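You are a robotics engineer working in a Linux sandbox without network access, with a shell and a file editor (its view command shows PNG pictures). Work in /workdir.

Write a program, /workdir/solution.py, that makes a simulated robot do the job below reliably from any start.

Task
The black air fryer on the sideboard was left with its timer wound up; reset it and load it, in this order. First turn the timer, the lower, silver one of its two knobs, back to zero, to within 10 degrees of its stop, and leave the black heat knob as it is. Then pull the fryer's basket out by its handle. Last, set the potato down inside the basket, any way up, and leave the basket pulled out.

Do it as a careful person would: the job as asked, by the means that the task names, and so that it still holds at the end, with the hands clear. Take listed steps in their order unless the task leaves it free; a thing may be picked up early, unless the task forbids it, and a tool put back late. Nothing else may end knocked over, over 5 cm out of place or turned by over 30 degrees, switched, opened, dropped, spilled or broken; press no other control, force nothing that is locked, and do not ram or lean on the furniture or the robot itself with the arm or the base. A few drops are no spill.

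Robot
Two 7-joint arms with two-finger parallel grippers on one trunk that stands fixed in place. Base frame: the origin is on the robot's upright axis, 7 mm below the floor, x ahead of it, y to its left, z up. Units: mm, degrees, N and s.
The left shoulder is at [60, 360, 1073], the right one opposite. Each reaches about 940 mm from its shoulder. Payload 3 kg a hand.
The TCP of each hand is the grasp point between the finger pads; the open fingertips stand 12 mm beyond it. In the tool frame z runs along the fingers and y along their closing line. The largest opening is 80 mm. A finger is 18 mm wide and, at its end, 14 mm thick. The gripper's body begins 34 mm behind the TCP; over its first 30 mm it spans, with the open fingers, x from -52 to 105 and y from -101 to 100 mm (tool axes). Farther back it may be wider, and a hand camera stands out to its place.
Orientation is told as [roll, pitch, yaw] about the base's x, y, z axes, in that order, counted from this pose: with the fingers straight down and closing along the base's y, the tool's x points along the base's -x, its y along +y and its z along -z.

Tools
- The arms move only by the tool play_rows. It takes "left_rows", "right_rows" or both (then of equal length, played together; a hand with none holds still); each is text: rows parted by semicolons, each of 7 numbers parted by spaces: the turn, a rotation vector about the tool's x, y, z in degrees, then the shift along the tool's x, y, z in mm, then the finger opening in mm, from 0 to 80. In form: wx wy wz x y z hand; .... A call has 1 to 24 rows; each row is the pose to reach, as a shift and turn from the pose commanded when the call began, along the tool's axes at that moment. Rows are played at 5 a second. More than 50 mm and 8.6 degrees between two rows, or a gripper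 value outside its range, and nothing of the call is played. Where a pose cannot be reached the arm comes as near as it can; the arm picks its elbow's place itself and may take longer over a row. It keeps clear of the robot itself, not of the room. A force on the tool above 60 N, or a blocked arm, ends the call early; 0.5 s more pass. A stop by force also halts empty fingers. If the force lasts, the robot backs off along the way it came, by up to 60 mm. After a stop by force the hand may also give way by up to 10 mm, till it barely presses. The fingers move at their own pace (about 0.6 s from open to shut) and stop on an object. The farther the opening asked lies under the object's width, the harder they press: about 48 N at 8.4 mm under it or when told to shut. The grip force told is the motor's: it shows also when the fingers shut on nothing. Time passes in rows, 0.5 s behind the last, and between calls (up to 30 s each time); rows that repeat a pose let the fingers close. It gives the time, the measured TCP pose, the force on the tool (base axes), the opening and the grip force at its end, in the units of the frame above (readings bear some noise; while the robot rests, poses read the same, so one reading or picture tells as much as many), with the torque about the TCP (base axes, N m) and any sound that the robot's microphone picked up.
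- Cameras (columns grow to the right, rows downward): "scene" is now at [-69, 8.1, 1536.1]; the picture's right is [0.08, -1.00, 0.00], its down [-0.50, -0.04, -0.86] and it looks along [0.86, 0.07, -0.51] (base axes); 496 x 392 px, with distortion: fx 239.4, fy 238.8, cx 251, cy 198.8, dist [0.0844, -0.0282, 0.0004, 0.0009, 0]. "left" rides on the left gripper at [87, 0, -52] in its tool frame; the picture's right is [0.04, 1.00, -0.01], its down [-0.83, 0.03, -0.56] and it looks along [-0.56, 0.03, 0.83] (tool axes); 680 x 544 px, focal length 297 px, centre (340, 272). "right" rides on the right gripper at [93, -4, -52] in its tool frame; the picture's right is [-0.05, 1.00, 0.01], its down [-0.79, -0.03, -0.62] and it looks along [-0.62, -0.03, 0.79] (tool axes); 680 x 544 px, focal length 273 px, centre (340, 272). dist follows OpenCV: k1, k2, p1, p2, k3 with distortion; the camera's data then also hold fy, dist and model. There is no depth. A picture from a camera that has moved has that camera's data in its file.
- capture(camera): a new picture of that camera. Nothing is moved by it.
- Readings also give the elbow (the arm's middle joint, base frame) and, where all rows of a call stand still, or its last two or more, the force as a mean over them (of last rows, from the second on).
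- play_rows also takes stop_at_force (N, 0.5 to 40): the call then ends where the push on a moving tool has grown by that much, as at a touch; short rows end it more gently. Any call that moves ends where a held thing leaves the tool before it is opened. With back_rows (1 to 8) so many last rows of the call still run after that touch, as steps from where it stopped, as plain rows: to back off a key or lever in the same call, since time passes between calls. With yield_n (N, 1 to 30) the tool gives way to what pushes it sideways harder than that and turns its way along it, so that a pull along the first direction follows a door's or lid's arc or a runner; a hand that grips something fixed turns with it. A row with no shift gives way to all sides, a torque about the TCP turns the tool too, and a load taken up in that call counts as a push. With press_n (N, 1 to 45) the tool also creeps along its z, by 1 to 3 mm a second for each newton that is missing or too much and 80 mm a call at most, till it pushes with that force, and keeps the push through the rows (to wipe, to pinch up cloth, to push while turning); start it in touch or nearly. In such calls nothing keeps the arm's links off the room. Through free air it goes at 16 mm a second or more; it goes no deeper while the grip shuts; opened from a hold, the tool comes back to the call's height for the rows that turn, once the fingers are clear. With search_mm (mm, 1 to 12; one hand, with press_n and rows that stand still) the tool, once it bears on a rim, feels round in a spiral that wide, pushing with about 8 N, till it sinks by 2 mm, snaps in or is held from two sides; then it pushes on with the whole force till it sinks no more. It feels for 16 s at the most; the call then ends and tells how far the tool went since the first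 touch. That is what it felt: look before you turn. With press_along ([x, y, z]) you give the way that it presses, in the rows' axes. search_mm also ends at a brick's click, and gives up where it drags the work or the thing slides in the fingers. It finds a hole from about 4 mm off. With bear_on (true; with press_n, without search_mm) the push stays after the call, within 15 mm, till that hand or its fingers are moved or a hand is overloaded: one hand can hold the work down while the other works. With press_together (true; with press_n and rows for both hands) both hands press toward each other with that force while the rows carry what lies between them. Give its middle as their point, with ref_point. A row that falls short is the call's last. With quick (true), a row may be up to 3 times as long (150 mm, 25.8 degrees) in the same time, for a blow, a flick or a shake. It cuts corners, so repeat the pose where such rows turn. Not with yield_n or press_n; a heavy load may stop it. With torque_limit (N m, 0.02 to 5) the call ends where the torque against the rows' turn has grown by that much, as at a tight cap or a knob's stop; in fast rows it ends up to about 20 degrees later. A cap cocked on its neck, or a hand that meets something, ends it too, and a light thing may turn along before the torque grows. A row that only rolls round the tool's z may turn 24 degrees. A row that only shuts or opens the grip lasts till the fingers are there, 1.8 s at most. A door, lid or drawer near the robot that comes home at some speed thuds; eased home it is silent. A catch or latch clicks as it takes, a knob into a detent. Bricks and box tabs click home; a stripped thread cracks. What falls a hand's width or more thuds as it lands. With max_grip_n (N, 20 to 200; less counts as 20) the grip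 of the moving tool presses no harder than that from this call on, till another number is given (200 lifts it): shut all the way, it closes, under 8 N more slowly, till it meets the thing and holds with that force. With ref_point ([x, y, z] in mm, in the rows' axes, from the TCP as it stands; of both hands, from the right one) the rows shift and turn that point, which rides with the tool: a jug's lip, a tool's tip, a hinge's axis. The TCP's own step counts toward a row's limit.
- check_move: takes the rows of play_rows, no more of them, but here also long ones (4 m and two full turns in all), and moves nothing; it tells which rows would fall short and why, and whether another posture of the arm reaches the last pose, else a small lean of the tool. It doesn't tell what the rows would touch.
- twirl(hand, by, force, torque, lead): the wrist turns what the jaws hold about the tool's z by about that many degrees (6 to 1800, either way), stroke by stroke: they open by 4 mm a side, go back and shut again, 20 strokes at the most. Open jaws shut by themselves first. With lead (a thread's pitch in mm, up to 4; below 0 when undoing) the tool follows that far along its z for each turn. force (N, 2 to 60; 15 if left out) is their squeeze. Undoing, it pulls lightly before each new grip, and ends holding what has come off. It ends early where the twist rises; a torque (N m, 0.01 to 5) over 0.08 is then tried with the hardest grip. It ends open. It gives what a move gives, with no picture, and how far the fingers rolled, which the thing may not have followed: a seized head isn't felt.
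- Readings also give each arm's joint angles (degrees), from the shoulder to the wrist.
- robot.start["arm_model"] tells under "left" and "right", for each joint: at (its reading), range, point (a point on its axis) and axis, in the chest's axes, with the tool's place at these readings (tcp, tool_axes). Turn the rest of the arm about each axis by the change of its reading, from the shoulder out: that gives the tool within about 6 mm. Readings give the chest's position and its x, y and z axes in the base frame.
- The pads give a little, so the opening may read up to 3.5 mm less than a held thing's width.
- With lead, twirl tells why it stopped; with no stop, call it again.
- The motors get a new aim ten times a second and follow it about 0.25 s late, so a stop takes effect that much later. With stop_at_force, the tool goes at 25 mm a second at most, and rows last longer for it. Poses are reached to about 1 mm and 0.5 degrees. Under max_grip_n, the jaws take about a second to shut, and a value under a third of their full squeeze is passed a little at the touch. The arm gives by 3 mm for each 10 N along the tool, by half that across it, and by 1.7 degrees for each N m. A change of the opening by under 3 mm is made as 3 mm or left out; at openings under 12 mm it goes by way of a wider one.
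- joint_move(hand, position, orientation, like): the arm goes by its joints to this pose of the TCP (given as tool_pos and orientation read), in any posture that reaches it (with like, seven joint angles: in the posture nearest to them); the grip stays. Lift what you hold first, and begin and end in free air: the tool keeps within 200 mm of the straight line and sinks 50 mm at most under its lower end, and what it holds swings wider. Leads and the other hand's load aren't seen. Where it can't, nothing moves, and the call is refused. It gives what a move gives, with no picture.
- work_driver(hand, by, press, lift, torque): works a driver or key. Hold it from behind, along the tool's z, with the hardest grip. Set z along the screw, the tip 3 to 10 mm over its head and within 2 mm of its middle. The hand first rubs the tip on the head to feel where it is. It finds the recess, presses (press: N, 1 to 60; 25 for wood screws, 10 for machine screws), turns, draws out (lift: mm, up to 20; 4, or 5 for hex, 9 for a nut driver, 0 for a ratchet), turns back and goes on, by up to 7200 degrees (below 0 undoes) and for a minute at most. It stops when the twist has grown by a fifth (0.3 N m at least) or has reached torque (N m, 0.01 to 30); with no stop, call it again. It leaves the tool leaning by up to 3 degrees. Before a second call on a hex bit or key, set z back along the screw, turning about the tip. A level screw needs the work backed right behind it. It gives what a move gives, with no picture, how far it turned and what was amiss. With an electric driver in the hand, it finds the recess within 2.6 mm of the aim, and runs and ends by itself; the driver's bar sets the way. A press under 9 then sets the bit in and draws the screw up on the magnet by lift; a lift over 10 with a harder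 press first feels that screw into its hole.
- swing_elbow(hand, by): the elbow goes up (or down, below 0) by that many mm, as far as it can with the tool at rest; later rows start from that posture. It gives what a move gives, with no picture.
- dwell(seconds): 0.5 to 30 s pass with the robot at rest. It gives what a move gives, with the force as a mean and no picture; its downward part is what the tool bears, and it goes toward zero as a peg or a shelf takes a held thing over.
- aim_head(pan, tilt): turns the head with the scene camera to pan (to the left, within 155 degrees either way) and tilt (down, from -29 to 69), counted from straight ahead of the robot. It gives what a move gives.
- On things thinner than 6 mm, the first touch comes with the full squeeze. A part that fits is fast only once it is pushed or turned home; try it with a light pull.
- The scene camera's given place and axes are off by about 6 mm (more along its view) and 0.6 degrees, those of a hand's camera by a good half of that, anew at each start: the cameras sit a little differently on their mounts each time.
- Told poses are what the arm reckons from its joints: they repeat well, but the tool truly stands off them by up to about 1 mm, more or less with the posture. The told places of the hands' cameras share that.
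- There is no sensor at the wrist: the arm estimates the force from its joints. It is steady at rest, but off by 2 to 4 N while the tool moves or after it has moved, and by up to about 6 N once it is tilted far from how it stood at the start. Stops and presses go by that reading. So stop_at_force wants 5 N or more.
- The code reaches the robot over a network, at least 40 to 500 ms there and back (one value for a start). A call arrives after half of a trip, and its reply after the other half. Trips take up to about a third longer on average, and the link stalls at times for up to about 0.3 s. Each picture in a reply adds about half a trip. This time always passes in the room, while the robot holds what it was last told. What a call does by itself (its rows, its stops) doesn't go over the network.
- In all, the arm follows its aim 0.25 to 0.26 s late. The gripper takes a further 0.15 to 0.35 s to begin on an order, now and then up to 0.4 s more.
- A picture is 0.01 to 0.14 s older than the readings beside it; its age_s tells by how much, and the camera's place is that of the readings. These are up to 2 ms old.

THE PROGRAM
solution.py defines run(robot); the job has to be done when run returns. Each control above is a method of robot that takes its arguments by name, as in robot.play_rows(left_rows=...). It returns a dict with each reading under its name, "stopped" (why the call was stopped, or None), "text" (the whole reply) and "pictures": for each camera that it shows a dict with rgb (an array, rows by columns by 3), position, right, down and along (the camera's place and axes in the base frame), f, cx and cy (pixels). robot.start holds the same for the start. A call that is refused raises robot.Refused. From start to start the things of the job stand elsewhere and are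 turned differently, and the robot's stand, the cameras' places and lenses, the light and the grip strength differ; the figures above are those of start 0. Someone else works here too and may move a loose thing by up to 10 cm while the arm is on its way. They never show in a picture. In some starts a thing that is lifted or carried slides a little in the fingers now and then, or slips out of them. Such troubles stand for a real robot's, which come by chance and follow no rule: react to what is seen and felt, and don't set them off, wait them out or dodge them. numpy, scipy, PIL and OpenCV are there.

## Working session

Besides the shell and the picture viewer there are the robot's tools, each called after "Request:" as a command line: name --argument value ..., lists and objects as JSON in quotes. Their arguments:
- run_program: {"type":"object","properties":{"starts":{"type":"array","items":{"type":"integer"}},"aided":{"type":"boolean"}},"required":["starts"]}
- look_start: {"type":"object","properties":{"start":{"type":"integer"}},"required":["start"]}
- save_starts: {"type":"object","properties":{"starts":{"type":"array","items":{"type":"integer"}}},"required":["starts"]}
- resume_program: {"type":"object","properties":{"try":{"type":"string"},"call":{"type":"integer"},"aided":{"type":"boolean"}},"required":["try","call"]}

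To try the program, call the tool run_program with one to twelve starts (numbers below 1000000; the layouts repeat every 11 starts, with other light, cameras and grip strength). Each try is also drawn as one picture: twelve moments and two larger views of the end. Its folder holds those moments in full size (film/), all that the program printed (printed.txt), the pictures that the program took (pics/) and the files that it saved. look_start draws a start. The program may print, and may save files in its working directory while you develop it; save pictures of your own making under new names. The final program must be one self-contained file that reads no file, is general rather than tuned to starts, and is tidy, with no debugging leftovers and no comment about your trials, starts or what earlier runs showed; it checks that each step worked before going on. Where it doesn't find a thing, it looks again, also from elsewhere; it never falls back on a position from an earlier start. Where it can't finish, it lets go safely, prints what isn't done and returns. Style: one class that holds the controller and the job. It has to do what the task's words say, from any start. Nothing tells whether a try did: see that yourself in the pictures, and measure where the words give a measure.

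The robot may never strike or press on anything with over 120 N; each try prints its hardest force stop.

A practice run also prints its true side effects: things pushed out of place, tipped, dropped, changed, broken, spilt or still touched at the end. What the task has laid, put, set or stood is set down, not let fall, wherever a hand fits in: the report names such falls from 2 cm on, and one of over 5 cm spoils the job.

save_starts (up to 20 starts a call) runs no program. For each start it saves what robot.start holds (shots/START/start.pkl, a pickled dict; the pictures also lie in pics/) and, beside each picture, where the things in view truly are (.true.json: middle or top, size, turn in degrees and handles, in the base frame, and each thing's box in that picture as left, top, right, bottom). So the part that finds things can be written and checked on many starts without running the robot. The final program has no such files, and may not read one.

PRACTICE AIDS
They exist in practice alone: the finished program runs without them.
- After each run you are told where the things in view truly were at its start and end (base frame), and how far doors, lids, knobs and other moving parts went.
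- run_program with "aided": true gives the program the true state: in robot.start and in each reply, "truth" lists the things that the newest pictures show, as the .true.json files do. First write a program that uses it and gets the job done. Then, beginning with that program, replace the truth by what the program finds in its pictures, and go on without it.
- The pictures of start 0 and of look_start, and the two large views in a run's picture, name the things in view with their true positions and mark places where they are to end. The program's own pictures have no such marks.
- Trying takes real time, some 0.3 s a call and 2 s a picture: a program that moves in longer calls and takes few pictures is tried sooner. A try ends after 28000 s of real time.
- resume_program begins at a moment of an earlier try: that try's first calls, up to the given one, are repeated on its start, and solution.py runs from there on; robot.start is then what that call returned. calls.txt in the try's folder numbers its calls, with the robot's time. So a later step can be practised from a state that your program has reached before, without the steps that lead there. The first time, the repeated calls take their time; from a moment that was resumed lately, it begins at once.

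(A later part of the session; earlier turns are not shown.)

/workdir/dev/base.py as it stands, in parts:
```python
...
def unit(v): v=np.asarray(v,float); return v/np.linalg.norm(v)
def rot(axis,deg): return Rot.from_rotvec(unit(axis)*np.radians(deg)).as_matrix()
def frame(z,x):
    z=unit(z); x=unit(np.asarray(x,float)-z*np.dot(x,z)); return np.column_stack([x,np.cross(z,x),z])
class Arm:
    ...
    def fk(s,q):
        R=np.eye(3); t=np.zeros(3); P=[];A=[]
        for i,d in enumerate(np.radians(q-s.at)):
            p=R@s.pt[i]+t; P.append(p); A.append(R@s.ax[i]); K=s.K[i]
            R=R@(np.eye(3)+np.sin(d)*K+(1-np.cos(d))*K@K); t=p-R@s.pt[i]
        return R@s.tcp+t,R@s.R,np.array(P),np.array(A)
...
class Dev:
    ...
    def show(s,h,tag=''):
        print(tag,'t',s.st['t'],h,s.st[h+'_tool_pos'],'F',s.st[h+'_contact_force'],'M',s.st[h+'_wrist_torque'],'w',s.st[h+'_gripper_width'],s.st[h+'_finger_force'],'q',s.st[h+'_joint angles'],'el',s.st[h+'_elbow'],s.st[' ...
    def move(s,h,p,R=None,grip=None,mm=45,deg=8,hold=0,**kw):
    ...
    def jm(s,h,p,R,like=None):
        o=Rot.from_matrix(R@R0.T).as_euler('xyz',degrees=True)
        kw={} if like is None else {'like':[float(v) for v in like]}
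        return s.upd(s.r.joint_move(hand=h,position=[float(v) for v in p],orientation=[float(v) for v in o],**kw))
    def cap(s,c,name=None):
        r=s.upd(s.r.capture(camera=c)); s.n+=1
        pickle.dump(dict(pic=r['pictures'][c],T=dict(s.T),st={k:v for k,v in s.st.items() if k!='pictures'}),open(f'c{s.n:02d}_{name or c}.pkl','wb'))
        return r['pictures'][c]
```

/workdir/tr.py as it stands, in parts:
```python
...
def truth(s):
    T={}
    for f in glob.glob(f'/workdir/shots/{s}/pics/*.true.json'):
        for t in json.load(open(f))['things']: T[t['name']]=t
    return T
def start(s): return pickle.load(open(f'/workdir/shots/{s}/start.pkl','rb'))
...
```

```bash
cd /workdir; cat >> dev/base.py <<'E'
class BArm(Arm):
    def bfk(s,Q):
        n=len(Q); R=np.tile(np.eye(3),(n,1,1)); t=np.zeros((n,3)); P=[];A=[]
        for i,d in enumerate(np.radians(Q-s.at).T):
            p=R@s.pt[i]+t; P.append(p); A.append(R@s.ax[i]); K=s.K[i]; d=d[:,None,None]
            R=R@(np.eye(3)+np.sin(d)*K+(1-np.cos(d))*(K@K)); t=p-R@s.pt[i]
        return R@s.tcp+t,R@s.R,np.stack(P,1),np.stack(A,1)
    def bik(s,p,R,Q=None,n=60,margin=4):
        if Q is None: Q=np.random.default_rng(0).uniform(s.lim[:,0],s.lim[:,1],(300,7))
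        for i in range(n):
            p1,R1,P,A=s.bfk(Q)
            e=np.hstack([(p-p1)/300,Rot.from_matrix(R@R1.transpose(0,2,1)).as_rotvec()])
            J=np.concatenate([np.cross(A,p1[:,None]-P)/300,A],2)
            d=np.degrees(J@np.linalg.solve(J.transpose(0,2,1)@J+2e-3*np.eye(6),e[...,None]))[...,0]
            d*=np.minimum(1,25/(np.abs(d).max(1,keepdims=True)+1e-9))
            Q=np.clip(Q+d,s.lim[:,0]+margin,s.lim[:,1]-margin)
        return Q,np.abs(e).max(1)<3e-3
E
cat > dev/t1.py <<'E'
import sys,time; sys.path[:0]=['/workdir','/workdir/dev']
from base import *; from tr import *
np.set_printoptions(precision=0,suppress=True,linewidth=150)
for s in (0,1,10):
    st=start(s);T=truth(s); t=T['air fryer timer']; a=unit(t['axis']); c=np.array(t['centre'])
    for h in('left','right'):
        A=BArm(st,h)
        for back,dz in((0,0),(150,0),(35,-120),(280,-120)):
            t0=time.time();Q,ok=A.bik(c-a*back+UP*dz,frame(a,UP)); Q=Q[ok]
            print(s,h,back,dz,len(Q),round(time.time()-t0,2))
            if not len(Q): continue
            m=np.minimum(Q-A.lim[:,0],A.lim[:,1]-Q).min(1); o=np.argsort(-m); seen=[]
            for i in o:
                if all(np.abs(Q[i]-x).max()>50 for x in seen) and len(seen)<4:
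                    seen.append(Q[i]); P=A.fk(Q[i])[2]; print('     ',Q[i],round(m[i]),P[3],P[5])
E
python3 dev/t1.py
```

```text
0 left 0 0 95 0.09
      [  35.   60.  -11.   46. -120.   23.  -48.] 39 [ 327.  195. 1162.] [ 672.    7. 1141.]
      [-133.  -66.  136.   43.  -96.   13.  -43.] 28 [ 317.  172. 1145.] [ 671.    2. 1147.]
      [ 51.  72. -62.  44. -79.   7. -43.] 27 [ 312.  162. 1134.] [ 671.    2. 1146.]
      [-124.  -83.   94.   50.  -40.   -3.  -58.] 16 [ 302.  144. 1107.] [ 674.   17. 1128.]
0 left 150 0 110 0.09
      [  90.   61.  -76.   90. -129.   12.    9.] 35 [ 140.   74. 1209.] [ 511.  -46. 1169.]
      [ -97.  -45.  121.   94. -129.   24.   -9.] 35 [ 162.  118. 1268.] [ 516.  -20. 1169.]
      [  59.   30.  -26.   97. -134.   38.  -25.] 30 [ 206.  189. 1310.] [ 519.    3. 1162.]
      [  10.   31.   32.  101. -144.   52.  -42.] 20 [ 271.  279. 1309.] [ 523.   25. 1148.]
0 left 35 -120 78 0.09
      [  49.   62.  -28.   61. -128.   30.  -22.] 36 [ 297.  151. 1156.] [ 632.  -20. 1044.]
      [-122.  -69.  132.   59. -117.   22.  -14.] 30 [ 280.  126. 1133.] [ 631.  -30. 1047.]
      [ 65.  85. -78.  56. -93.   7.  -7.] 14 [ 266.  107. 1082.] [ 629.  -40. 1049.]
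      [  16.   61.   27.   66. -153.   46.  -44.] 11 [ 350.  239. 1163.] [ 637.    8. 1026.]
0 left 280 -120 80 0.09
      [ 106.   51.  -65.  119. -126.   37.    5.] 38 [  60.   83. 1246.] [ 384.  -20. 1050.]
      [ -80.  -43.  122.  120. -127.   43.   -0.] 37 [  85.  105. 1275.] [ 385.  -12. 1050.]
      [  60.   25.  -14.  124. -136.   62.  -17.] 28 [ 181.  193. 1326.] [ 389.   13. 1046.]
      [  11.   29.   36.  126. -146.   74.  -30.] 18 [ 259.  273. 1317.] [ 392.   32. 1038.]
0 right 0 0 97 0.08
      [  51.   48.  -43.   76. -112.   26.  -31.] 51 [ 278. -181. 1238.] [ 654. -102. 1157.]
      [-121.  -57.  120.   75. -103.   17.  -27.] 42 [ 270. -151. 1211.] [ 655.  -96. 1160.]
      [   8.   41.   20.   81. -136.   48.  -49.] 28 [ 320. -296. 1260.] [ 651. -122. 1140.]
      [ 66.  83. -93.  78. -58.  -6. -37.] 16 [ 262. -107. 1114.] [ 653. -110. 1152.]
0 right 150 0 146 0.08
      [  89.   42.  -69.  108. -113.   29.  -20.] 51 [ 143. -130. 1290.] [ 509.  -62. 1165.]
      [ -91.  -42.  111.  108. -113.   29.  -20.] 51 [ 143. -130. 1290.] [ 509.  -62. 1165.]
      [  43.   19.  -12.  112. -126.   53.  -35.] 38 [ 205. -249. 1344.] [ 506.  -82. 1154.]
      [  -4.   23.   39.  114. -134.   64.  -44.] 30 [ 247. -320. 1338.] [ 504.  -93. 1146.]
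0 right 35 -120 74 0.08
      [  56.   55.  -42.   85. -118.   35.  -17.] 44 [ 271. -148. 1204.] [ 623.  -77. 1046.]
      [-118.  -61.  127.   84. -113.   29.  -14.] 37 [ 259. -126. 1184.] [ 624.  -72. 1047.]
      [  19.   45.    8.   89. -138.   56.  -34.] 26 [ 323. -259. 1238.] [ 619. -100. 1035.]
0 right 280 -120 100 0.08
      [ 108.   50.  -69.  127. -105.   38.   -9.] 47 [  54.  -88. 1254.] [ 383.  -26. 1049.]
      [ -78.  -41.  118.  127. -108.   46.  -12.] 46 [  80. -112. 1285.] [ 382.  -30. 1048.]
      [  61.   22.  -17.  130. -120.   69.  -21.] 44 [ 173. -204. 1337.] [ 380.  -44. 1044.]
      [   6.   26.   39.  132. -131.   85.  -31.] 33 [ 250. -288. 1328.] [ 378.  -57. 1037.]
1 left 0 0 104 0.08
      [  91.   50.  -94.  136. -128.   25.    5.] 36 [ 138.  120. 1281.] [ 466.  297. 1156.]
      [ -86.  -33.   86.  139. -127.   38.   -8.] 35 [ 132.  186. 1340.] [ 454.  312. 1155.]
      [ -29.   -2.   32.  143. -132.   60.  -27.] 31 [ 131.  348. 1392.] [ 437.  335. 1146.]
      [  32.   -2.  -29.  143. -133.   62.  -29.] 31 [ 131.  362. 1392.] [ 436.  336. 1145.]
1 left 150 0 124 0.08
      [ 121.   75. -106.  156. -101.    7.   -9.] 18 [ -24.   61. 1175.] [ 334.  223. 1155.]
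      [ -56.  -65.   73.  157. -101.   17.  -14.] 17 [ -29.   88. 1229.] [ 329.  229. 1154.]
      [  -6.  -21.   28.  161. -112.   64.  -30.] 13 [  20.  317. 1394.] [ 315.  248. 1144.]
      [ 115.   80.  -75.  161.   67.  -17. -146.] 13 [  -0.   41. 1104.] [312. 252. 995.]
1 left 35 -120 106 0.08
      [  88.   63.  -78.  140. -118.   30.   16.] 34 [ 148.   74. 1203.] [ 448.  263. 1033.]
      [ -94.  -52.  105.  141. -119.   38.   10.] 33 [ 159.  103. 1249.] [ 442.  270. 1035.]
      [  24.   13.  -15.  146. -130.   73.  -14.] 28 [ 206.  317. 1362.] [ 421.  298. 1034.]
      [ -27.   16.   35.  147. -136.   82.  -20.] 27 [ 215.  385. 1359.] [ 415.  306. 1031.]
1 left 280 -120 93 0.09
      [113.   4. -61. 164. -90.  87. -14.] 10 [ 103.  276. 1386.] [ 225.  152. 1033.]
      [-67.  -4. 119. 164. -90.  87. -14.] 10 [ 103.  276. 1386.] [ 225.  152. 1033.]
      [ 62.   2. -10. 164. -91.  89. -14.] 10 [ 116.  286. 1386.] [ 225.  152. 1033.]
      [ -2.   3.  53. 164. -92.  92. -14.] 10 [ 129.  296. 1386.] [ 225.  152. 1033.]
1 right 0 0 0 0.09
1 right 150 0 121 0.08
      [ 104.   60.  -67.   79. -130.   14.    5.] 34 [  64.  -60. 1202.] [ 337.  219. 1156.]
      [ -77.  -58.  116.   80. -130.   16.    2.] 34 [  69.  -64. 1210.] [ 339.  216. 1156.]
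      [  71.   37.  -14.   86. -139.   36.  -26.] 25 [ 162. -128. 1279.] [ 365.  182. 1147.]
      [  31.   41.   37.   90. -150.   49.  -46.] 14 [ 256. -184. 1267.] [ 380.  162. 1129.]
1 right 35 -120 0 0.08
1 right 280 -120 78 0.08
      [ -56.  -58.  116.  110. -130.   33.   13.] 34 [ -40.  -80. 1209.] [ 226.  150. 1034.]
      [ 122.   55.  -61.  111. -131.   35.   10.] 33 [ -30.  -83. 1221.] [ 228.  147. 1035.]
      [  76.   30.   -9.  116. -143.   59.  -16.] 21 [ 127. -139. 1304.] [ 252.  116. 1033.]
      [-138.  -33. -153.  118. -151.   68.  -28.] 11 [ 210. -177. 1298.] [ 262.  102. 1026.]
10 left 0 0 86 0.08
      [  53.   48.  -19.   69. -113.   37.  -45.] 51 [ 254.  145. 1225.] [ 558.  -85. 1132.]
      [-108.  -60.  125.   68.  -90.   21.  -40.] 39 [ 216.   97. 1188.] [ 558.  -90. 1136.]
      [ 77.  69. -70.  69. -75.  13. -42.] 30 [ 204.   80. 1161.] [ 558.  -88. 1134.]
      [  16.   53.   39.   74. -142.   57.  -60.] 22 [ 324.  227. 1213.] [ 560.  -71. 1113.]
10 left 150 0 120 0.08
      [  96.   40.  -56.  102. -106.   36.  -30.] 58 [ 101.  115. 1285.] [ 407.  -88. 1145.]
      [ -79.  -45.  117.  102. -103.   31.  -28.] 47 [  86.  101. 1270.] [ 407.  -90. 1147.]
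      [  54.   26.   -3.  105. -122.   57.  -40.] 42 [ 188.  192. 1322.] [ 408.  -75. 1137.]
      [   9.   36.   50.  107. -137.   74.  -51.] 27 [ 275.  262. 1299.] [ 410.  -63. 1124.]
10 left 35 -120 80 0.08
      [  59.   54.  -21.   77. -119.   45.  -31.] 45 [ 242.  118. 1196.] [ 522.  -98. 1025.]
      [-103.  -67.  128.   75.  -99.   29.  -24.] 32 [ 194.   73. 1153.] [ 521. -106. 1029.]
      [  21.   57.   33.   81. -146.   65.  -48.] 18 [ 326.  210. 1188.] [ 524.  -78. 1008.]
      [ 86.  86. -80.  76. -67.  10. -28.] 13 [ 163.   50. 1078.] [ 521. -101. 1026.]
10 left 280 -120 88 0.08
      [ 110.   42.  -52.  119. -102.   50.  -19.] 54 [  34.  103. 1274.] [ 276.  -90. 1032.]
      [-60. -53. 116. 119. -95.  39. -17.] 46 [ -11.   85. 1234.] [ 276.  -92. 1033.]
      [  60.   28.    4.  121. -119.   75.  -28.] 45 [ 165.  166. 1314.] [ 278.  -78. 1027.]
      [  12.   44.   54.  124. -139.   97.  -42.] 25 [ 293.  240. 1268.] [ 279.  -60. 1014.]
10 right 0 0 91 0.08
      [  76.   38.  -64.  109. -140.   31.   -0.] 24 [ 187. -163. 1301.] [ 552. -147. 1157.]
      [-103.  -39.  115.  109. -140.   30.    1.] 24 [ 185. -158. 1297.] [ 552. -144. 1157.]
      [  32.   19.  -13.  113. -144.   46.  -22.] 20 [ 222. -280. 1345.] [ 549. -179. 1150.]
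      [ -15.   23.   37.  115. -148.   54.  -35.] 16 [ 249. -358. 1339.] [ 547. -196. 1141.]
10 right 150 0 89 0.08
      [ -63.  -33.   89.  136. -133.   37.   -3.] 31 [  56. -169. 1338.] [ 402. -135. 1157.]
      [ 117.   34.  -91.  136. -133.   36.   -2.] 31 [  55. -168. 1337.] [ 403. -135. 1157.]
      [ -11.   -1.   40.  141. -137.   58.  -25.] 27 [ 128. -319. 1390.] [ 399. -169. 1148.]
      [  41.   -1.  -12.  141. -137.   58.  -26.] 27 [ 129. -322. 1390.] [ 399. -169. 1148.]
10 right 35 -120 84 0.08
      [ -95.  -63.  111.  113. -134.   31.   22.] 30 [ 164.  -74. 1190.] [ 521. -110. 1031.]
      [  84.   62.  -68.  113. -134.   32.   21.] 30 [ 165.  -76. 1194.] [ 520. -111. 1031.]
      [  37.   29.  -14.  120. -145.   59.  -12.] 19 [ 250. -244. 1312.] [ 515. -161. 1035.]
      [ -13.   34.   37.  122. -155.   71.  -30.] 9 [ 295. -365. 1299.] [ 513. -187. 1025.]
10 right 280 -120 144 0.08
      [ 135.   73.  -81.  149. -113.   20.   21.] 25 [ -97.  -85. 1152.] [ 277.  -87. 1031.]
      [ -51.  -42.  102.  153. -115.   47.    5.] 21 [ -19. -136. 1296.] [ 274. -111. 1037.]
      [ 119.   21.  -70.  155. -120.   64.   -4.] 19 [  59. -199. 1357.] [ 273. -125. 1037.]
      [  66.    7.  -19.  157. -126.   78.  -12.] 17 [ 131. -267. 1378.] [ 272. -137. 1035.]
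```

```bash
cd /workdir; cat > dev/e1.py <<'E'
def run(robot):
    D=Dev(robot); print(type(robot.start['truth'])); 
    t=D.T['air fryer timer']; a=unit(t['axis']); c=np.array(t['centre']); l=np.cross(UP,a)
    D.move('right',np.array([330,-380,1300.])); D.show('right')
    A=BArm(robot.start,'left')
    def go(p,R,jm=False):
        if jm:
            Q,ok=A.bik(p,R); Q=Q[ok]; q=Q[np.argmin(np.linalg.norm(Q-[30,25,10,110,-130,60,-30],axis=1))]; print('like',q.round())
            r=D.jm('left',p,R,q)
        else: r=D.move('left',p,R)
        D.show('left'); print(list(r.keys()), list(r.get('pictures',{})))
        return r
    def view(back,side,up,pitch,yaw,jm=False):
        z=rot(UP,yaw)@rot(l,pitch)@a
        r=go(c-a*back+l*side+UP*up,frame(z,UP),jm); D.cap('left'); return r
    r=view(200,0,0,0,0,True); print(r['text'])
    r=view(120,0,0,0,0); print(r['text'])
    view(60,0,0,0,0)
    view(110,0,-100,0,0)
    view(110,130,-60,10,-50)
    view(70,160,-60,15,-80)
    view(150,-80,-30,0,20)
    D.cap('scene')
E
cat dev/base.py dev/e1.py > solution.py
```

```text
(no output)
```

Request:
run_program --starts '[7]' --aided true

```text
start 7: the program ran to its end; ended at 20 s after 16 calls; force stops 0; side effects: none; picture: runs/003_start7/film.png
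truly, at the start (base frame, mm): air fryer timer middle [823.0, -35.0, 1080.0], turned to 118.9 degrees (shut 0.0, open 270.0); air fryer basket middle [894.0, -33.0, 955.0], slid to 0.0 (shut 0.0, open 200.0); potato middle [701.0, 134.0, 885.0], turned -176.0 degrees; air fryer heat dial middle [826.0, -35.0, 1140.0], turned to 150.0 degrees (shut 0.0, open 180.0)
truly, at the end (base frame, mm): air fryer timer middle [823.0, -35.0, 1080.0], turned to 116.0 degrees (shut 0.0, open 270.0); air fryer basket middle [894.0, -33.0, 955.0], slid to 0.0 (shut 0.0, open 200.0); potato middle [701.0, 134.0, 885.0], turned -176.0 degrees; air fryer heat dial middle [826.0, -35.0, 1140.0], turned to 150.0 degrees (shut 0.0, open 180.0); strawberry magnet middle [544.0, -461.0, 1441.0], turned -84.0 degrees; toucan magnet middle [543.0, -448.0, 1511.0], turned -84.0 degrees; air fryer middle [979.0, -30.0, 1038.0], turned -88.0 degrees; coffee maker switch middle [856.0, 126.0, 879.0], slid to -0.0 (shut 0.0, open 4.0); freezer door middle [596.0, -616.0, 1425.0], turned to 0.0 degrees (shut 0.0, open 100.0); filter basket middle [911.0, 182.0, 1080.0], turned -84.0 degrees; coffee carafe middle [903.0, 181.0, 958.0], turned -84.0 degrees
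truly, parts that move: air fryer timer turns from 0 (shut) to 270 (open) degrees: 118.9 at the start, 116 to 118.9 on the way, 116 at the end; air fryer basket slides from 0 (shut) to 200 (open) mm: 0 at the start, 0 to 0 on the way, 0 at the end; air fryer heat dial turns from 0 (shut) to 180 (open) degrees: 150 at the start, 150 to 150 on the way, 150 at the end; freezer door turns from 0 (shut) to 100 (open) degrees: 0 at the start, 0 to 0 on the way, 0 at the end; coffee maker switch slides from 0 (shut) to 4 (open) mm: -0 at the start, -0 to -0 on the way, -0 at the end; cutlery drawer slides from 0 (shut) to 340 (open) mm: 0 at the start, 0 to 0 on the way, 0 at the end
xt', 't', 'left_tool_pos', 'left_orientation', 'left_contact_force', 'left_wrist_torque', 'left_gripper_width', 'left_finger_force', 'left_joint angles', 'left_elbow', 'right_tool_pos', 'right_orientation', 'right_contact_force', 'right_wrist_torque', 'right_gripper_width', 'right_finger_force', 'right_joint angles', 'right_elbow', "left joints allow a turn about the tool's z of", 'chest position', 'chest axes', 'head pan, tilt', 'truth', 'pictures'] []
 t 14.6 left [711.9, 15.3, 996.3] F [-2.8, -3.2, -0.5] M [0.07, -0.17, 0.26] w 79.9 0.1 q [41.1, 26.9, -12.3, 110.0, -163.7, 42.4, -6.9] el [234.0, 231.9, 1318.1] None
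['stopped', 'text', 't', 'left_tool_pos', 'left_orientation', 'left_contact_force', 'left_wrist_torque', 'left_gripper_width', 'left_finger_force', 'left_joint angles', 'left_elbow', 'left hand out of reach, approached as far as the arm can', 'right_tool_pos', 'right_orientation', 'right_contact_force', 'right_wrist_torque', 'right_gripper_width', 'right_finger_force', 'right_joint angles', 'right_elbow', "left joints allow a turn about the tool's z of", 'chest position', 'chest axes', 'head pan, tilt', 'truth', 'pictures'] []
 t 16.0 left [712.0, 15.3, 996.4] F [-2.7, -3.2, -0.7] M [0.07, -0.18, 0.25] w 79.9 0.1 q [41.1, 26.9, -12.3, 110.1, -163.6, 42.4, -7.0] el [233.0, 232.2, 1318.0] None
['stopped', 'text', 't', 'left_tool_pos', 'left_orientation', 'left_contact_force', 'left_wrist_torque', 'left_gripper_width', 'left_finger_force', 'left_joint angles', 'left_elbow', 'left hand out of reach, approached as far as the arm can', 'right_tool_pos', 'right_orientation', 'right_contact_force', 'right_wrist_torque', 'right_gripper_width', 'right_finger_force', 'right_joint angles', 'right_elbow', "left joints allow a turn about the tool's z of", 'chest position', 'chest axes', 'head pan, tilt', 'truth', 'pictures'] []
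 t 18.7 left [675.0, -120.0, 1050.1] F [-3.0, -3.6, 0.6] M [0.12, -0.08, 0.3] w 79.9 0.0 q [55.3, 41.2, -5.9, 84.1, -97.0, 73.6, -53.4] el [221.1, 143.0, 1256.9] None
['stopped', 'text', 't', 'left_tool_pos', 'left_orientation', 'left_contact_force', 'left_wrist_torque', 'left_gripper_width', 'left_finger_force', 'left_joint angles', 'left_elbow', 'right_tool_pos', 'right_orientation', 'right_contact_force', 'right_wrist_torque', 'right_gripper_width', 'right_finger_force', 'right_joint angles', 'right_elbow', "left joints allow a turn about the tool's z of", 'chest position', 'chest axes', 'head pan, tilt', 'truth', 'pictures'] []
```

```bash
cd /workdir; ls -R runs/003_start7; cat runs/003_start7/printed.txt | grep -v "^\['stopped" | cut -c1-260; cat runs/003_start7/calls.txt | cut -c1-200
cat > dev/mont.py <<'E'
import sys,glob,pickle,numpy as np,cv2
def mont(ims,out,cols=3,w=None):
    H=max(i.shape[0] for i in ims);W=max(i.shape[1] for i in ims); rows=(len(ims)+cols-1)//cols
    M=np.zeros((H*rows,W*cols,3),np.uint8)
    for k,i in enumerate(ims):
        if i.ndim==2: i=np.dstack([i]*3)
        M[k//cols*H:k//cols*H+i.shape[0],k%cols*W:k%cols*W+i.shape[1]]=i
    if w: M=cv2.resize(M,(w,int(M.shape[0]*w/M.shape[1])),interpolation=cv2.INTER_AREA)
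    cv2.imwrite(out,M[...,::-1])
def gam(i,g=0.6): return (255*(i/255.)**g).astype(np.uint8)
if __name__=='__main__':
    fs=sys.argv[2:]
    ims=[gam(pickle.load(open(f,'rb'))['pic']['rgb'] if f.endswith('pkl') else cv2.imread(f)[...,::-1],0.7) for f in fs]
    mont(ims,'/workdir/m.png',int(sys.argv[1]),2040 if int(sys.argv[1])>3 else None)
E
python3 dev/mont.py 3 runs/003_start7/*.pkl
```

```text
runs/003_start7:
c01_left.pkl
c02_left.pkl
c03_left.pkl
c04_left.pkl
c05_left.pkl
c06_left.pkl
c07_left.pkl
c08_scene.pkl
calls.txt
film
film.png
pics
printed.txt
solution.py

runs/003_start7/film:
00_0s.png
01_0s.png
02_7s.png
03_7s.png
04_13s.png
05_13s.png
06_19s.png
07_19s.png
08_19s.png
09_19s.png
10_20s.png
11_20s.png

runs/003_start7/pics:
000_left.json
000_left.png
000_right.json
000_right.png
000_scene.json
000_scene.png
004_left.json
004_left.png
006_left.json
006_left.png
008_left.json
008_left.png
011_left.json
011_left.png
013_left.json
013_left.png
015_left.json
015_left.png
018_left.json
018_left.png
019_scene.json
019_scene.png
<class 'list'>
 t 2.1 right [329.7, -380.5, 1299.5] F [-0.3, 2.5, 0.9] M [-0.02, 0.04, -0.11] w 79.9 0.1 q [8.5, -48.1, -6.7, 125.7, -5.0, 101.9, 2.8] el [-116.8, -396.1, 1345.0] None
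like [  37.   16.    9.  118. -124.   62.  -38.]
solution.py:91: UserWarning: Gimbal lock detected. Setting third angle to zero since it is not possible to uniquely determine all angles.
  r=go(c-a*back+l*side+UP*up,frame(z,UP),jm); D.cap('left'); return r
 t 6.9 left [622.9, -41.2, 1081.3] F [-3.8, -4.8, -0.2] M [-0.09, -0.11, 0.78] w 79.9 0.1 q [34.9, 15.9, 10.8, 118.0, -124.3, 62.1, -38.7] el [186.0, 253.0, 1355.1] None
t: 6.9
left_tool_pos: [622.9, -41.2, 1081.3]
left_orientation: [128.5, 90.0, -49.8]
left_contact_force: [-3.8, -4.8, -0.2]
left_wrist_torque: [-0.09, -0.11, 0.78]
left_gripper_width: 79.9
left_finger_force: 0.1
left_joint angles: [34.9, 15.9, 10.8, 118.0, -124.3, 62.1, -38.7]
left_elbow: [186.0, 253.0, 1355.1]
right_tool_pos: [329.8, -380.1, 1299.9]
right_orientation: [0.0, -0.1, 0.1]
right_contact_force: [-0.1, 0.9, -0.1]
right_wrist_torque: [0.01, 0.06, -0.19]
right_gripper_width: 79.9
right_finger_force: 0.2
right_joint angles: [8.5, -47.9, -6.6, 125.6, -5.0, 102.0, 2.9]
right_elbow: [-116.1, -395.9, 1346.1]
chest position: [-0.2, 0.1, 1073.0]
chest axes: [[1.0, 0.0, 0.0], [0.0, 1.0, 0.0], [0.0, 0.0, 1.0]]
head pan, tilt: [7.0, 36.8]
 t 9.2 left [702.7, -38.9, 1078.4] F [-2.8, -3.4, 0.4] M [-0.05, 0.04, 0.17] w 79.9 0.0 q [31.7, 25.0, 8.3, 104.6, -128.0, 56.0, -40.2] el [230.1, 241.1, 1325.0] None
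t: 9.2
left_tool_pos: [702.7, -38.9, 1078.4]
left_orientation: [104.8, 90.0, -73.7]
left_contact_force: [-2.8, -3.4, 0.4]
left_wrist_torque: [-0.05, 0.04, 0.17]
left_gripper_width: 79.9
left_finger_force: 0.0
left_joint angles: [31.7, 25.0, 8.3, 104.6, -128.0, 56.0, -40.2]
left_elbow: [230.1, 241.1, 1325.0]
right_tool_pos: [329.7, -380.1, 1300.0]
right_orientation: [0.0, -0.1, 0.1]
right_contact_force: [0.6, 0.1, 0.7]
right_wrist_torque: [0.06, 0.2, -0.18]
right_gripper_width: 79.9
right_finger_force: 0.1
right_joint angles: [8.5, -47.9, -6.6, 125.6, -5.0, 102.1, 2.9]
right_elbow: [-116.1, -395.9, 1346.1]
left joints allow a turn about the tool's z of: [170.0, -160.0]
chest position: [-0.2, 0.1, 1073.0]
chest axes: [[1.0, 0.0, 0.0], [0.0, 1.0, 0.0], [0.0, 0.0, 1.0]]
head pan, tilt: [7.0, 36.8]
 t 10.8 left [763.1, -36.5, 1080.3] F [-3.9, -3.4, 1.9] M [-0.14, 0.15, 0.33] w 79.9 0.0 q [29.4, 32.7, 7.0, 92.2, -128.8, 50.7, -42.8] el [263.9, 233.9, 1295.1] None
 t 12.6 left [712.8, -37.3, 980.4] F [-2.0, -3.6, 1.0] M [-0.24, -0.07, 0.61] w 79.9 0.0 q [33.1, 35.6, 6.7, 102.4, -132.6, 61.5, -32.6] el [265.2, 215.1, 1282.0] None
 t 14.6 left [711.9, 15.3, 996.3] F [-2.8, -3.2, -0.5] M [0.07, -0.17, 0.26] w 79.9 0.1 q [41.1, 26.9, -12.3, 110.0, -163.7, 42.4, -6.9] el [234.0, 231.9, 1318.1] None
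 t 16.0 left [712.0, 15.3, 996.4] F [-2.7, -3.2, -0.7] M [0.07, -0.18, 0.25] w 79.9 0.1 q [41.1, 26.9, -12.3, 110.1, -163.6, 42.4, -7.0] el [233.0, 232.2, 1318.0] None
 t 18.7 left [675.0, -120.0, 1050.1] F [-3.0, -3.6, 0.6] M [0.12, -0.08, 0.3] w 79.9 0.0 q [55.3, 41.2, -5.9, 84.1, -97.0, 73.6, -53.4] el [221.1, 143.0, 1256.9] None
1 2.1 s play_rows
2 6.9 s joint_move
3 7.1 s capture
4 9.2 s play_rows
5 9.5 s capture
6 10.8 s play_rows
7 11.1 s capture
8 12.6 s play_rows
9 12.8 s capture
10 14.6 s play_rows
11 14.9 s capture
12 16.0 s play_rows
13 16.2 s capture
14 18.7 s play_rows
15 19.0 s capture
16 19.4 s capture
```

View /workdir/runs/003_start7/film.png

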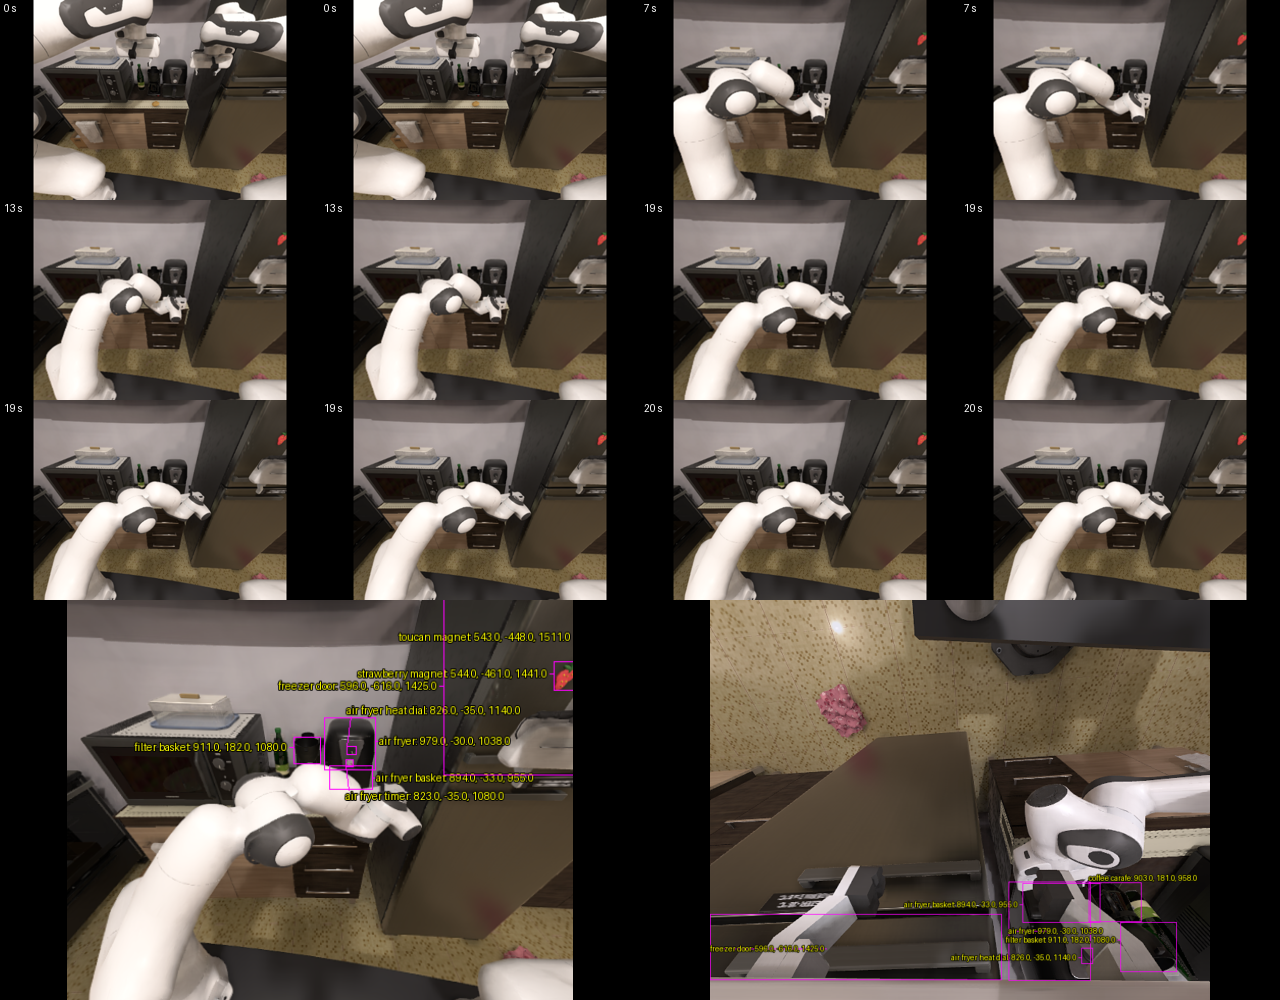

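View /workdir/m.png

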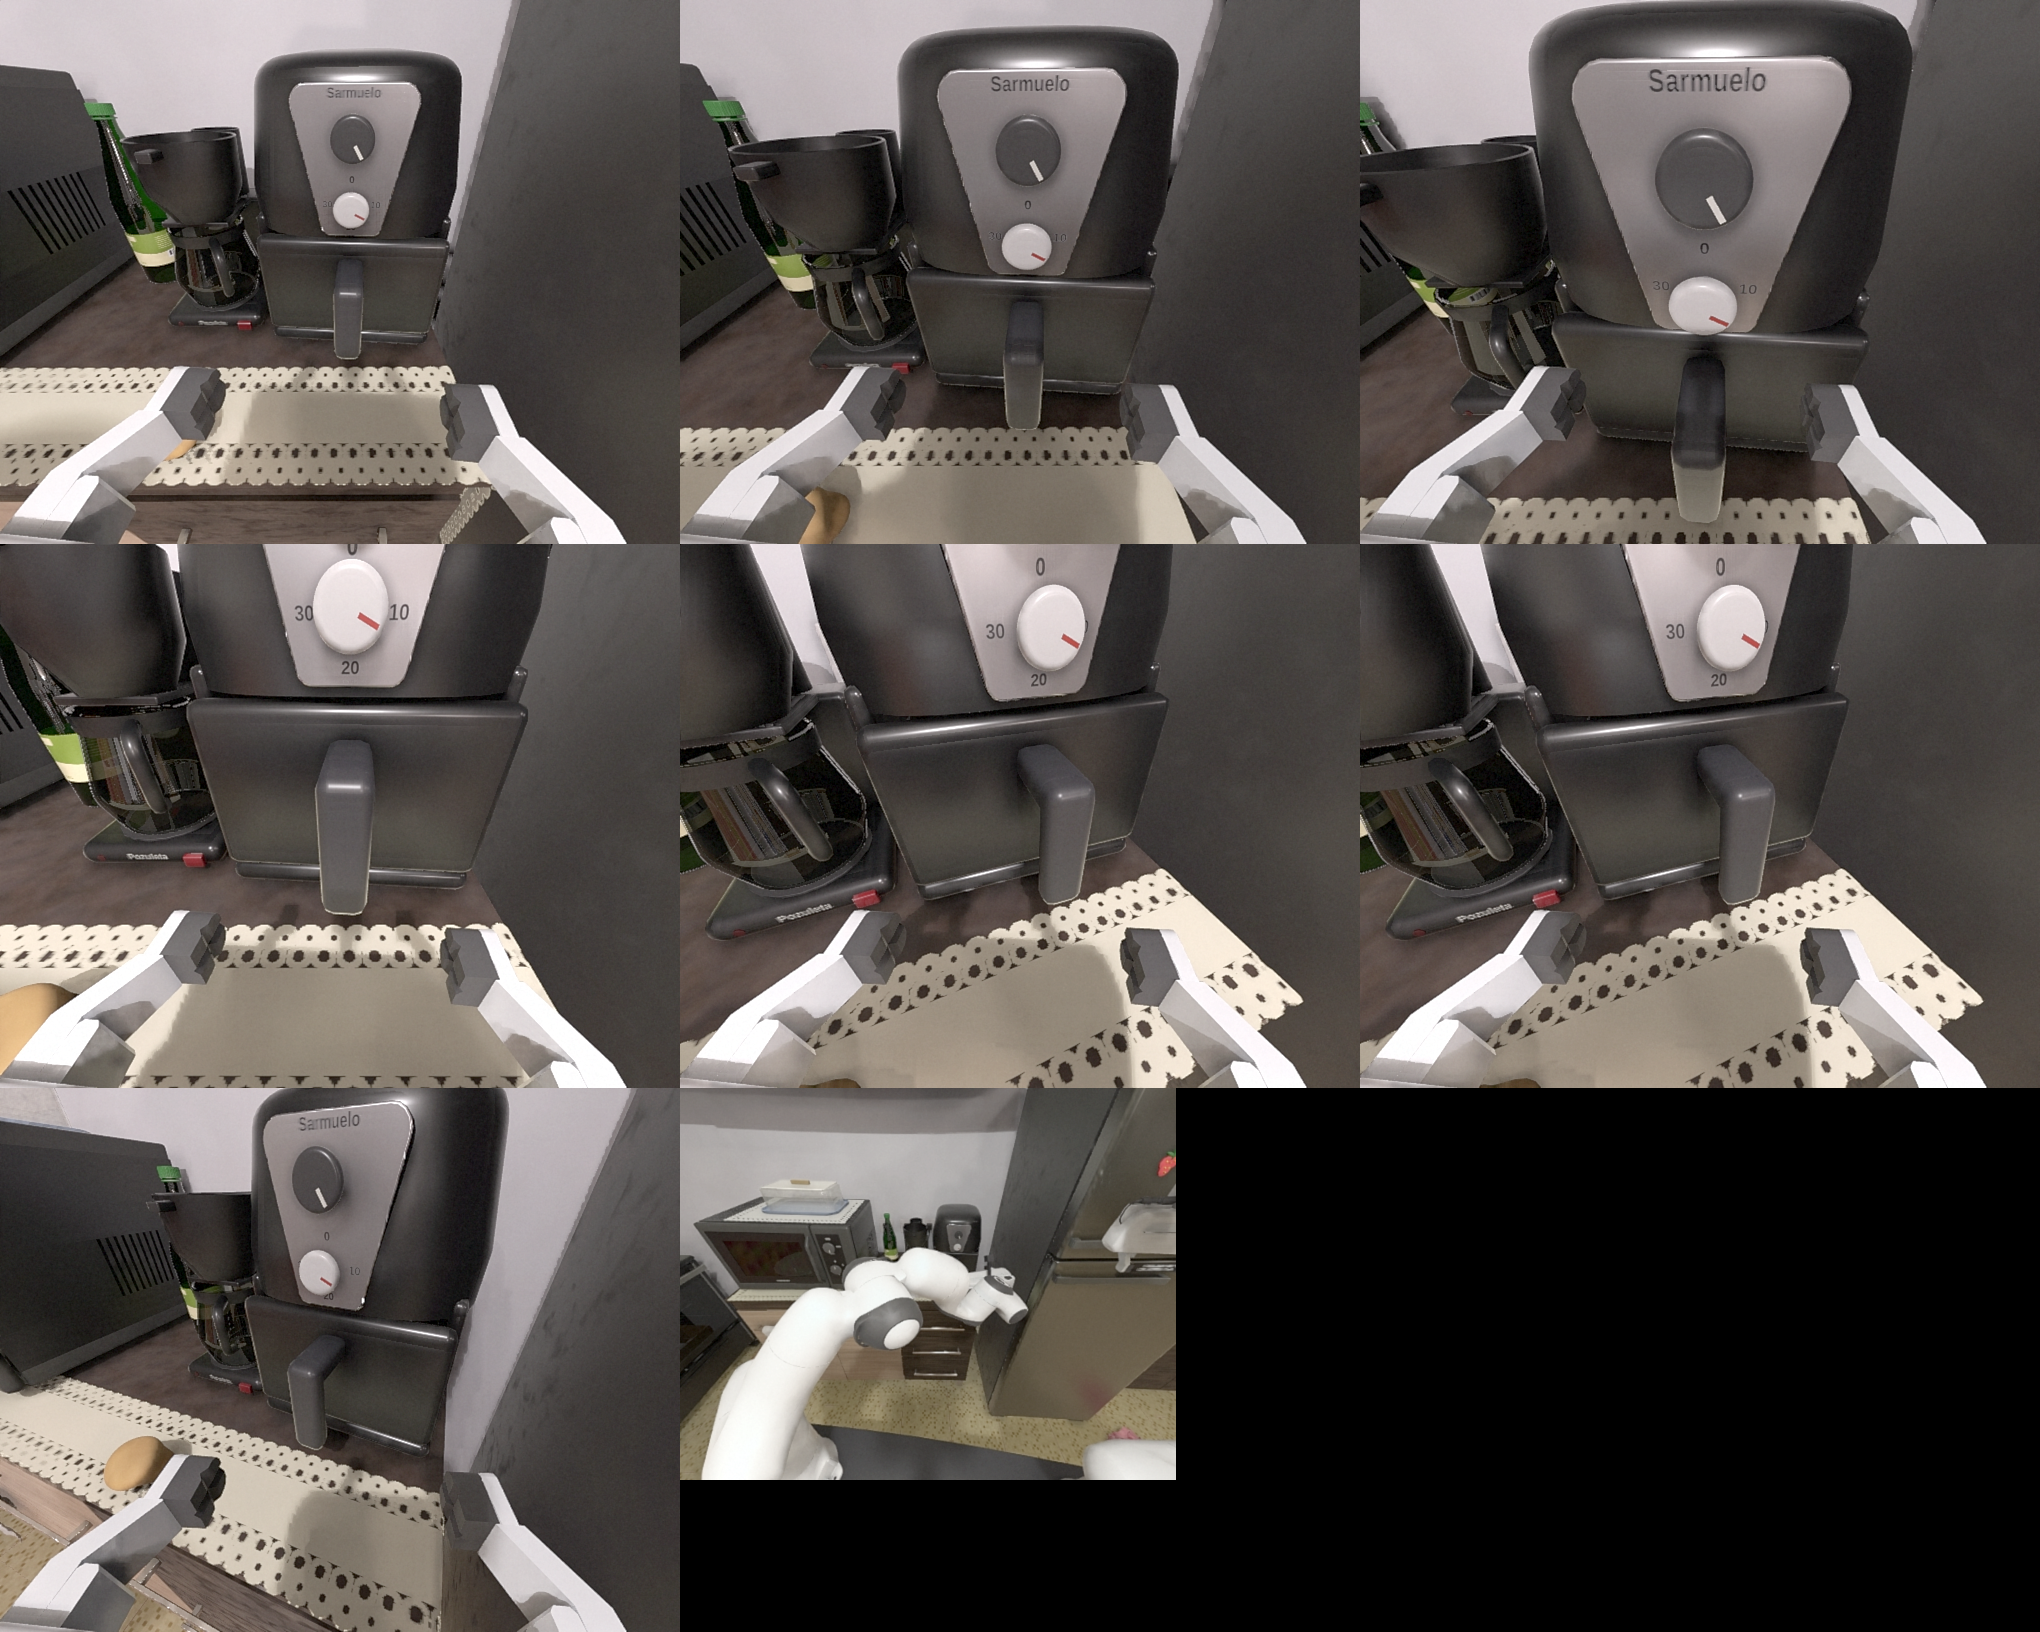

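```bash
cd /workdir; cat > dev/geo.py <<'E'
import sys,glob,pickle; sys.path[:0]=['/workdir','/workdir/dev']
from base import *; from mont import *
np.set_printoptions(precision=1,suppress=True,linewidth=150)
def load(run): return [pickle.load(open(f,'rb')) for f in sorted(glob.glob(f'/workdir/runs/{run}*/c*.pkl'))]
def ray(p,u,v): return unit(p['along']+p['right']*(u-p['cx'])/p['f']+p['down']*(v-p['cy'])/p['f'])
def proj(p,X):
    d=X-p['position']; z=d@p['along']; x=d@p['right']/z; y=d@p['down']/z
    if 'dist' in p:
        k1,k2,p1,p2,k3=p['dist']; r=x*x+y*y; g=1+k1*r+k2*r*r+k3*r**3
        x,y=x*g+2*p1*x*y+p2*(r+2*x*x),y*g+p1*(r+2*y*y)+2*p2*x*y
    return np.stack([x*p['f']+p['cx'],y*p.get('fy',p['f'])+p['cy']],-1)
def tri(obs):
    A=0;b=0
    for p,u,v in obs:
        d=ray(p,u,v); M=np.eye(3)-np.outer(d,d); A=A+M; b=b+M@p['position']
    X=np.linalg.solve(A,b); return X,[round(float(np.linalg.norm(proj(p,X)-[u,v])),1) for p,u,v in obs]
def fr(T):
    t=T['air fryer timer']; a=unit(t['axis']); return np.array(t['centre']),np.column_stack([a,np.cross(UP,a),UP])
def rect(p,o,ex,ey,xs,ys):
    X=o+xs[None,:,None]*ex+ys[:,None,None]*ey; uv=proj(p,X).astype(np.float32)
    return cv2.remap(p['rgb'],uv[...,0],uv[...,1],cv2.INTER_LINEAR)
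E
cat > dev/t2.py <<'E'
from geo import *
C=load('003'); P=[c['pic'] for c in C]; T=C[-1]['T']
for v in T.values(): print(v)
o,F=fr(T)
def t(name,*pts):
    obs=[]
    for (x,y) in pts:
        k=int(y//544*3+x//680); obs.append((P[k],x%680,y%544))
    X,e=tri(obs); print(name,(X-o)@F,e)
t('red mid',(359.5,217),(1038,257.5),(1719,321.5),(368,621.5),(1071,640.5),(326,1282))
t('white mid',(358,153),(1036,171),(1716,210),(321,1198))
t('zero',(352,180),(1028,205),(1704.5,248),(1040.5,567),(326.5,1236.5))
t('20',(350,667.5),(1039,680))
t('knob face c',(351,211),(1026,248),(1702,308),(349,606),(1055,628),(317,1273))
t('S',(329,93),(994,84),(1655,81),(302,1124))
t('o',(378,93),(1065,85),(1759,83),(355,1120))
t('handle bottom',(348,359),(1022,429),(1697,522),(344,914),(1062,904),(306,1448))
t('handle knee',(348,293),(344,788),(1070,795),(299,1370))
t('basket TL',(259,235),(909,271),(1554,319),(190,707),(862,738),(248,1298))
t('basket TR',(448,243),(1154,284),(1867,343),(526,711),(456,1335))
t('basket BL',(273,332),(934,383),(234,864),(916,885))
t('basket BR',(429,337),(466,876),(1131,836),(428,1448))
t('switch',(245,326),(902,368),(195,860),(866,899),(246,1388))
t('runner corner',(452,366),(1164,869))
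t('filter tab',(147,157),(752,174))
ims=[gam(rect(P[k],o+F[:,0]*d,-F[:,1],-UP,np.arange(-130,130,.5),np.arange(-170,230,.5))) for d in(-8,13) for k in(0,1,2,6)]
mont(ims,'/workdir/m.png',4)
E
python3 dev/t2.py
```

```text
{'name': 'air fryer timer', 'centre': [823.0, -35.0, 1080.0], 'handles': [[819.0, -35.0, 1080.0]], 'moves': 'turns', 'axis': [1.0, 0.03, 0.0], 'pivot': [835.0, -35.0, 1080.0], 'now': 116.1, 'shut_open': [0.0, 270.0]}
{'name': 'air fryer basket', 'centre': [894.0, -33.0, 955.0], 'handles': [[788.0, -36.0, 960.0]], 'moves': 'slides', 'axis': [-1.0, -0.03, 0.0], 'now': 0.0, 'shut_open': [0.0, 200.0]}
{'name': 'potato', 'centre': [701.0, 134.0, 885.0], 'size': [59.0, 81.0, 47.0], 'yaw': -176.0, 'tilt': 20, 'foot_top_z': [847.0, 922.0]}
{'name': 'air fryer heat dial', 'centre': [826.0, -35.0, 1140.0], 'handles': [[823.0, -35.0, 1140.0]], 'moves': 'turns', 'axis': [1.0, 0.03, 0.0], 'pivot': [839.0, -34.0, 1140.0], 'now': 150.0, 'shut_open': [0.0, 180.0]}
{'name': 'freezer door', 'centre': [596.0, -616.0, 1425.0], 'handles': [[531.0, -483.0, 1253.0]], 'moves': 'turns', 'axis': [0.0, 0.0, 1.0], 'pivot': [608.0, -910.0, 5.0], 'now': 0.0, 'shut_open': [0.0, 100.0]}
{'name': 'coffee maker switch', 'centre': [856.0, 126.0, 879.0], 'handles': [[853.0, 126.0, 879.0]], 'moves': 'slides', 'axis': [0.99, 0.1, 0.0], 'now': -0.0, 'shut_open': [0.0, 4.0]}
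{'name': 'air fryer', 'centre': [979.0, -30.0, 1038.0], 'size': [252.0, 287.0, 345.0], 'yaw': -88.0, 'tilt': 0, 'foot_top_z': [865.0, 1210.0]}
{'name': 'filter basket', 'centre': [911.0, 182.0, 1080.0], 'size': [128.0, 146.0, 100.0], 'yaw': -84.0, 'tilt': 0, 'foot_top_z': [1030.0, 1130.0]}
{'name': 'coffee carafe', 'centre': [903.0, 181.0, 958.0], 'size': [126.0, 154.0, 123.0], 'yaw': -84.0, 'tilt': 0, 'foot_top_z': [896.0, 1019.0]}
{'name': 'lace runner', 'centre': [703.0, 326.0, 844.0], 'corners': [[821.0, -174.0, 841.0], [694.0, 1037.0, 866.0], [565.0, 1024.0, 866.0], [691.0, -187.0, 841.0]], 'top_z': 866.0, 'own_corners': [[565.0, 1024.0, 866.0], [691.0, -187.0, 622.0], [821.0, -173.0, 622.0], [694.0, 1037.0, 866.0]], 'lies_open': 0.92}
{'name': 'coffee maker tank', 'centre': [1028.0, 194.0, 1080.0], 'size': [72.0, 72.0, 100.0], 'yaw': -84.0, 'tilt': 0, 'foot_top_z': [1030.0, 1130.0]}
{'name': 'coffee maker', 'centre': [959.0, 187.0, 948.0], 'size': [150.0, 210.0, 165.0], 'yaw': -84.0, 'tilt': 0, 'foot_top_z': [865.0, 1030.0]}
{'name': 'air fryer plug', 'centre': [1159.0, 133.0, 1045.0], 'size': [36.0, 40.0, 43.0], 'yaw': -84.0, 'tilt': 90, 'foot_top_z': [1025.0, 1065.0]}
{'name': 'cutlery drawer', 'centre': [838.0, 56.0, 659.0], 'handles': [[646.0, 33.0, 687.0]], 'moves': 'slides', 'axis': [-0.99, -0.1, 0.0], 'now': 0.0, 'shut_open': [0.0, 340.0]}
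{'name': 'soda bottle', 'centre': [997.0, 349.0, 1014.0], 'size': [79.0, 79.0, 297.0], 'yaw': -134.0, 'tilt': 0, 'foot_top_z': [865.0, 1163.0]}
{'name': 'strawberry magnet', 'centre': [544.0, -461.0, 1441.0], 'size': [35.0, 53.0, 8.0], 'yaw': -84.0, 'tilt': 90, 'foot_top_z': [1415.0, 1468.0]}
{'name': 'toucan magnet', 'centre': [543.0, -448.0, 1511.0], 'size': [35.0, 42.0, 8.0], 'yaw': -84.0, 'tilt': 90, 'foot_top_z': [1489.0, 1532.0]}
red mid [-10.2  -6.1  -1.1] [0.2, 0.7, 1.1, 0.6, 2.5, 1.0]
white mid [-5.7 -3.  54.1] [0.4, 0.2, 0.7, 0.4]
zero [11.4  2.5 27.8] [0.3, 0.4, 0.4, 1.7, 0.2]
20 [ 13.    2.6 -20.4] [0.0, 0.0]
knob face c [-8.2  2.3  4.5] [0.6, 0.2, 0.4, 1.1, 1.2, 0.8]
S [20.1 23.1 96.9] [0.7, 0.2, 1.4, 1.1]
o [ 17.6 -17.7  95.9] [0.4, 0.3, 1.6, 0.6]
handle bottom [ -47.     2.9 -160.1] [1.1, 0.8, 1.6, 1.7, 2.2, 1.7]
handle knee [-42.9   3.4 -67.1] [0.8, 2.6, 1.8, 1.3]
basket TL [ 28.  112.5 -43.8] [2.4, 1.3, 1.9, 2.4, 5.0, 0.8]
basket TR [  24.5 -106.9  -44.6] [1.7, 0.4, 3.8, 0.7, 2.9]
basket BL [   9.   107.8 -175.4] [3.0, 4.7, 3.6, 10.2]
basket BR [  25.9 -110.2 -189.8] [1.9, 3.4, 3.1, 0.8]
switch [  37.4  164.8 -199.8] [0.8, 0.5, 0.4, 1.7, 0.4]
runner corner [  -2.3 -141.3 -218.9] [0.2, 0.3]
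filter tab [ 20.2 207.2  44.8] [0.5, 0.6]
```

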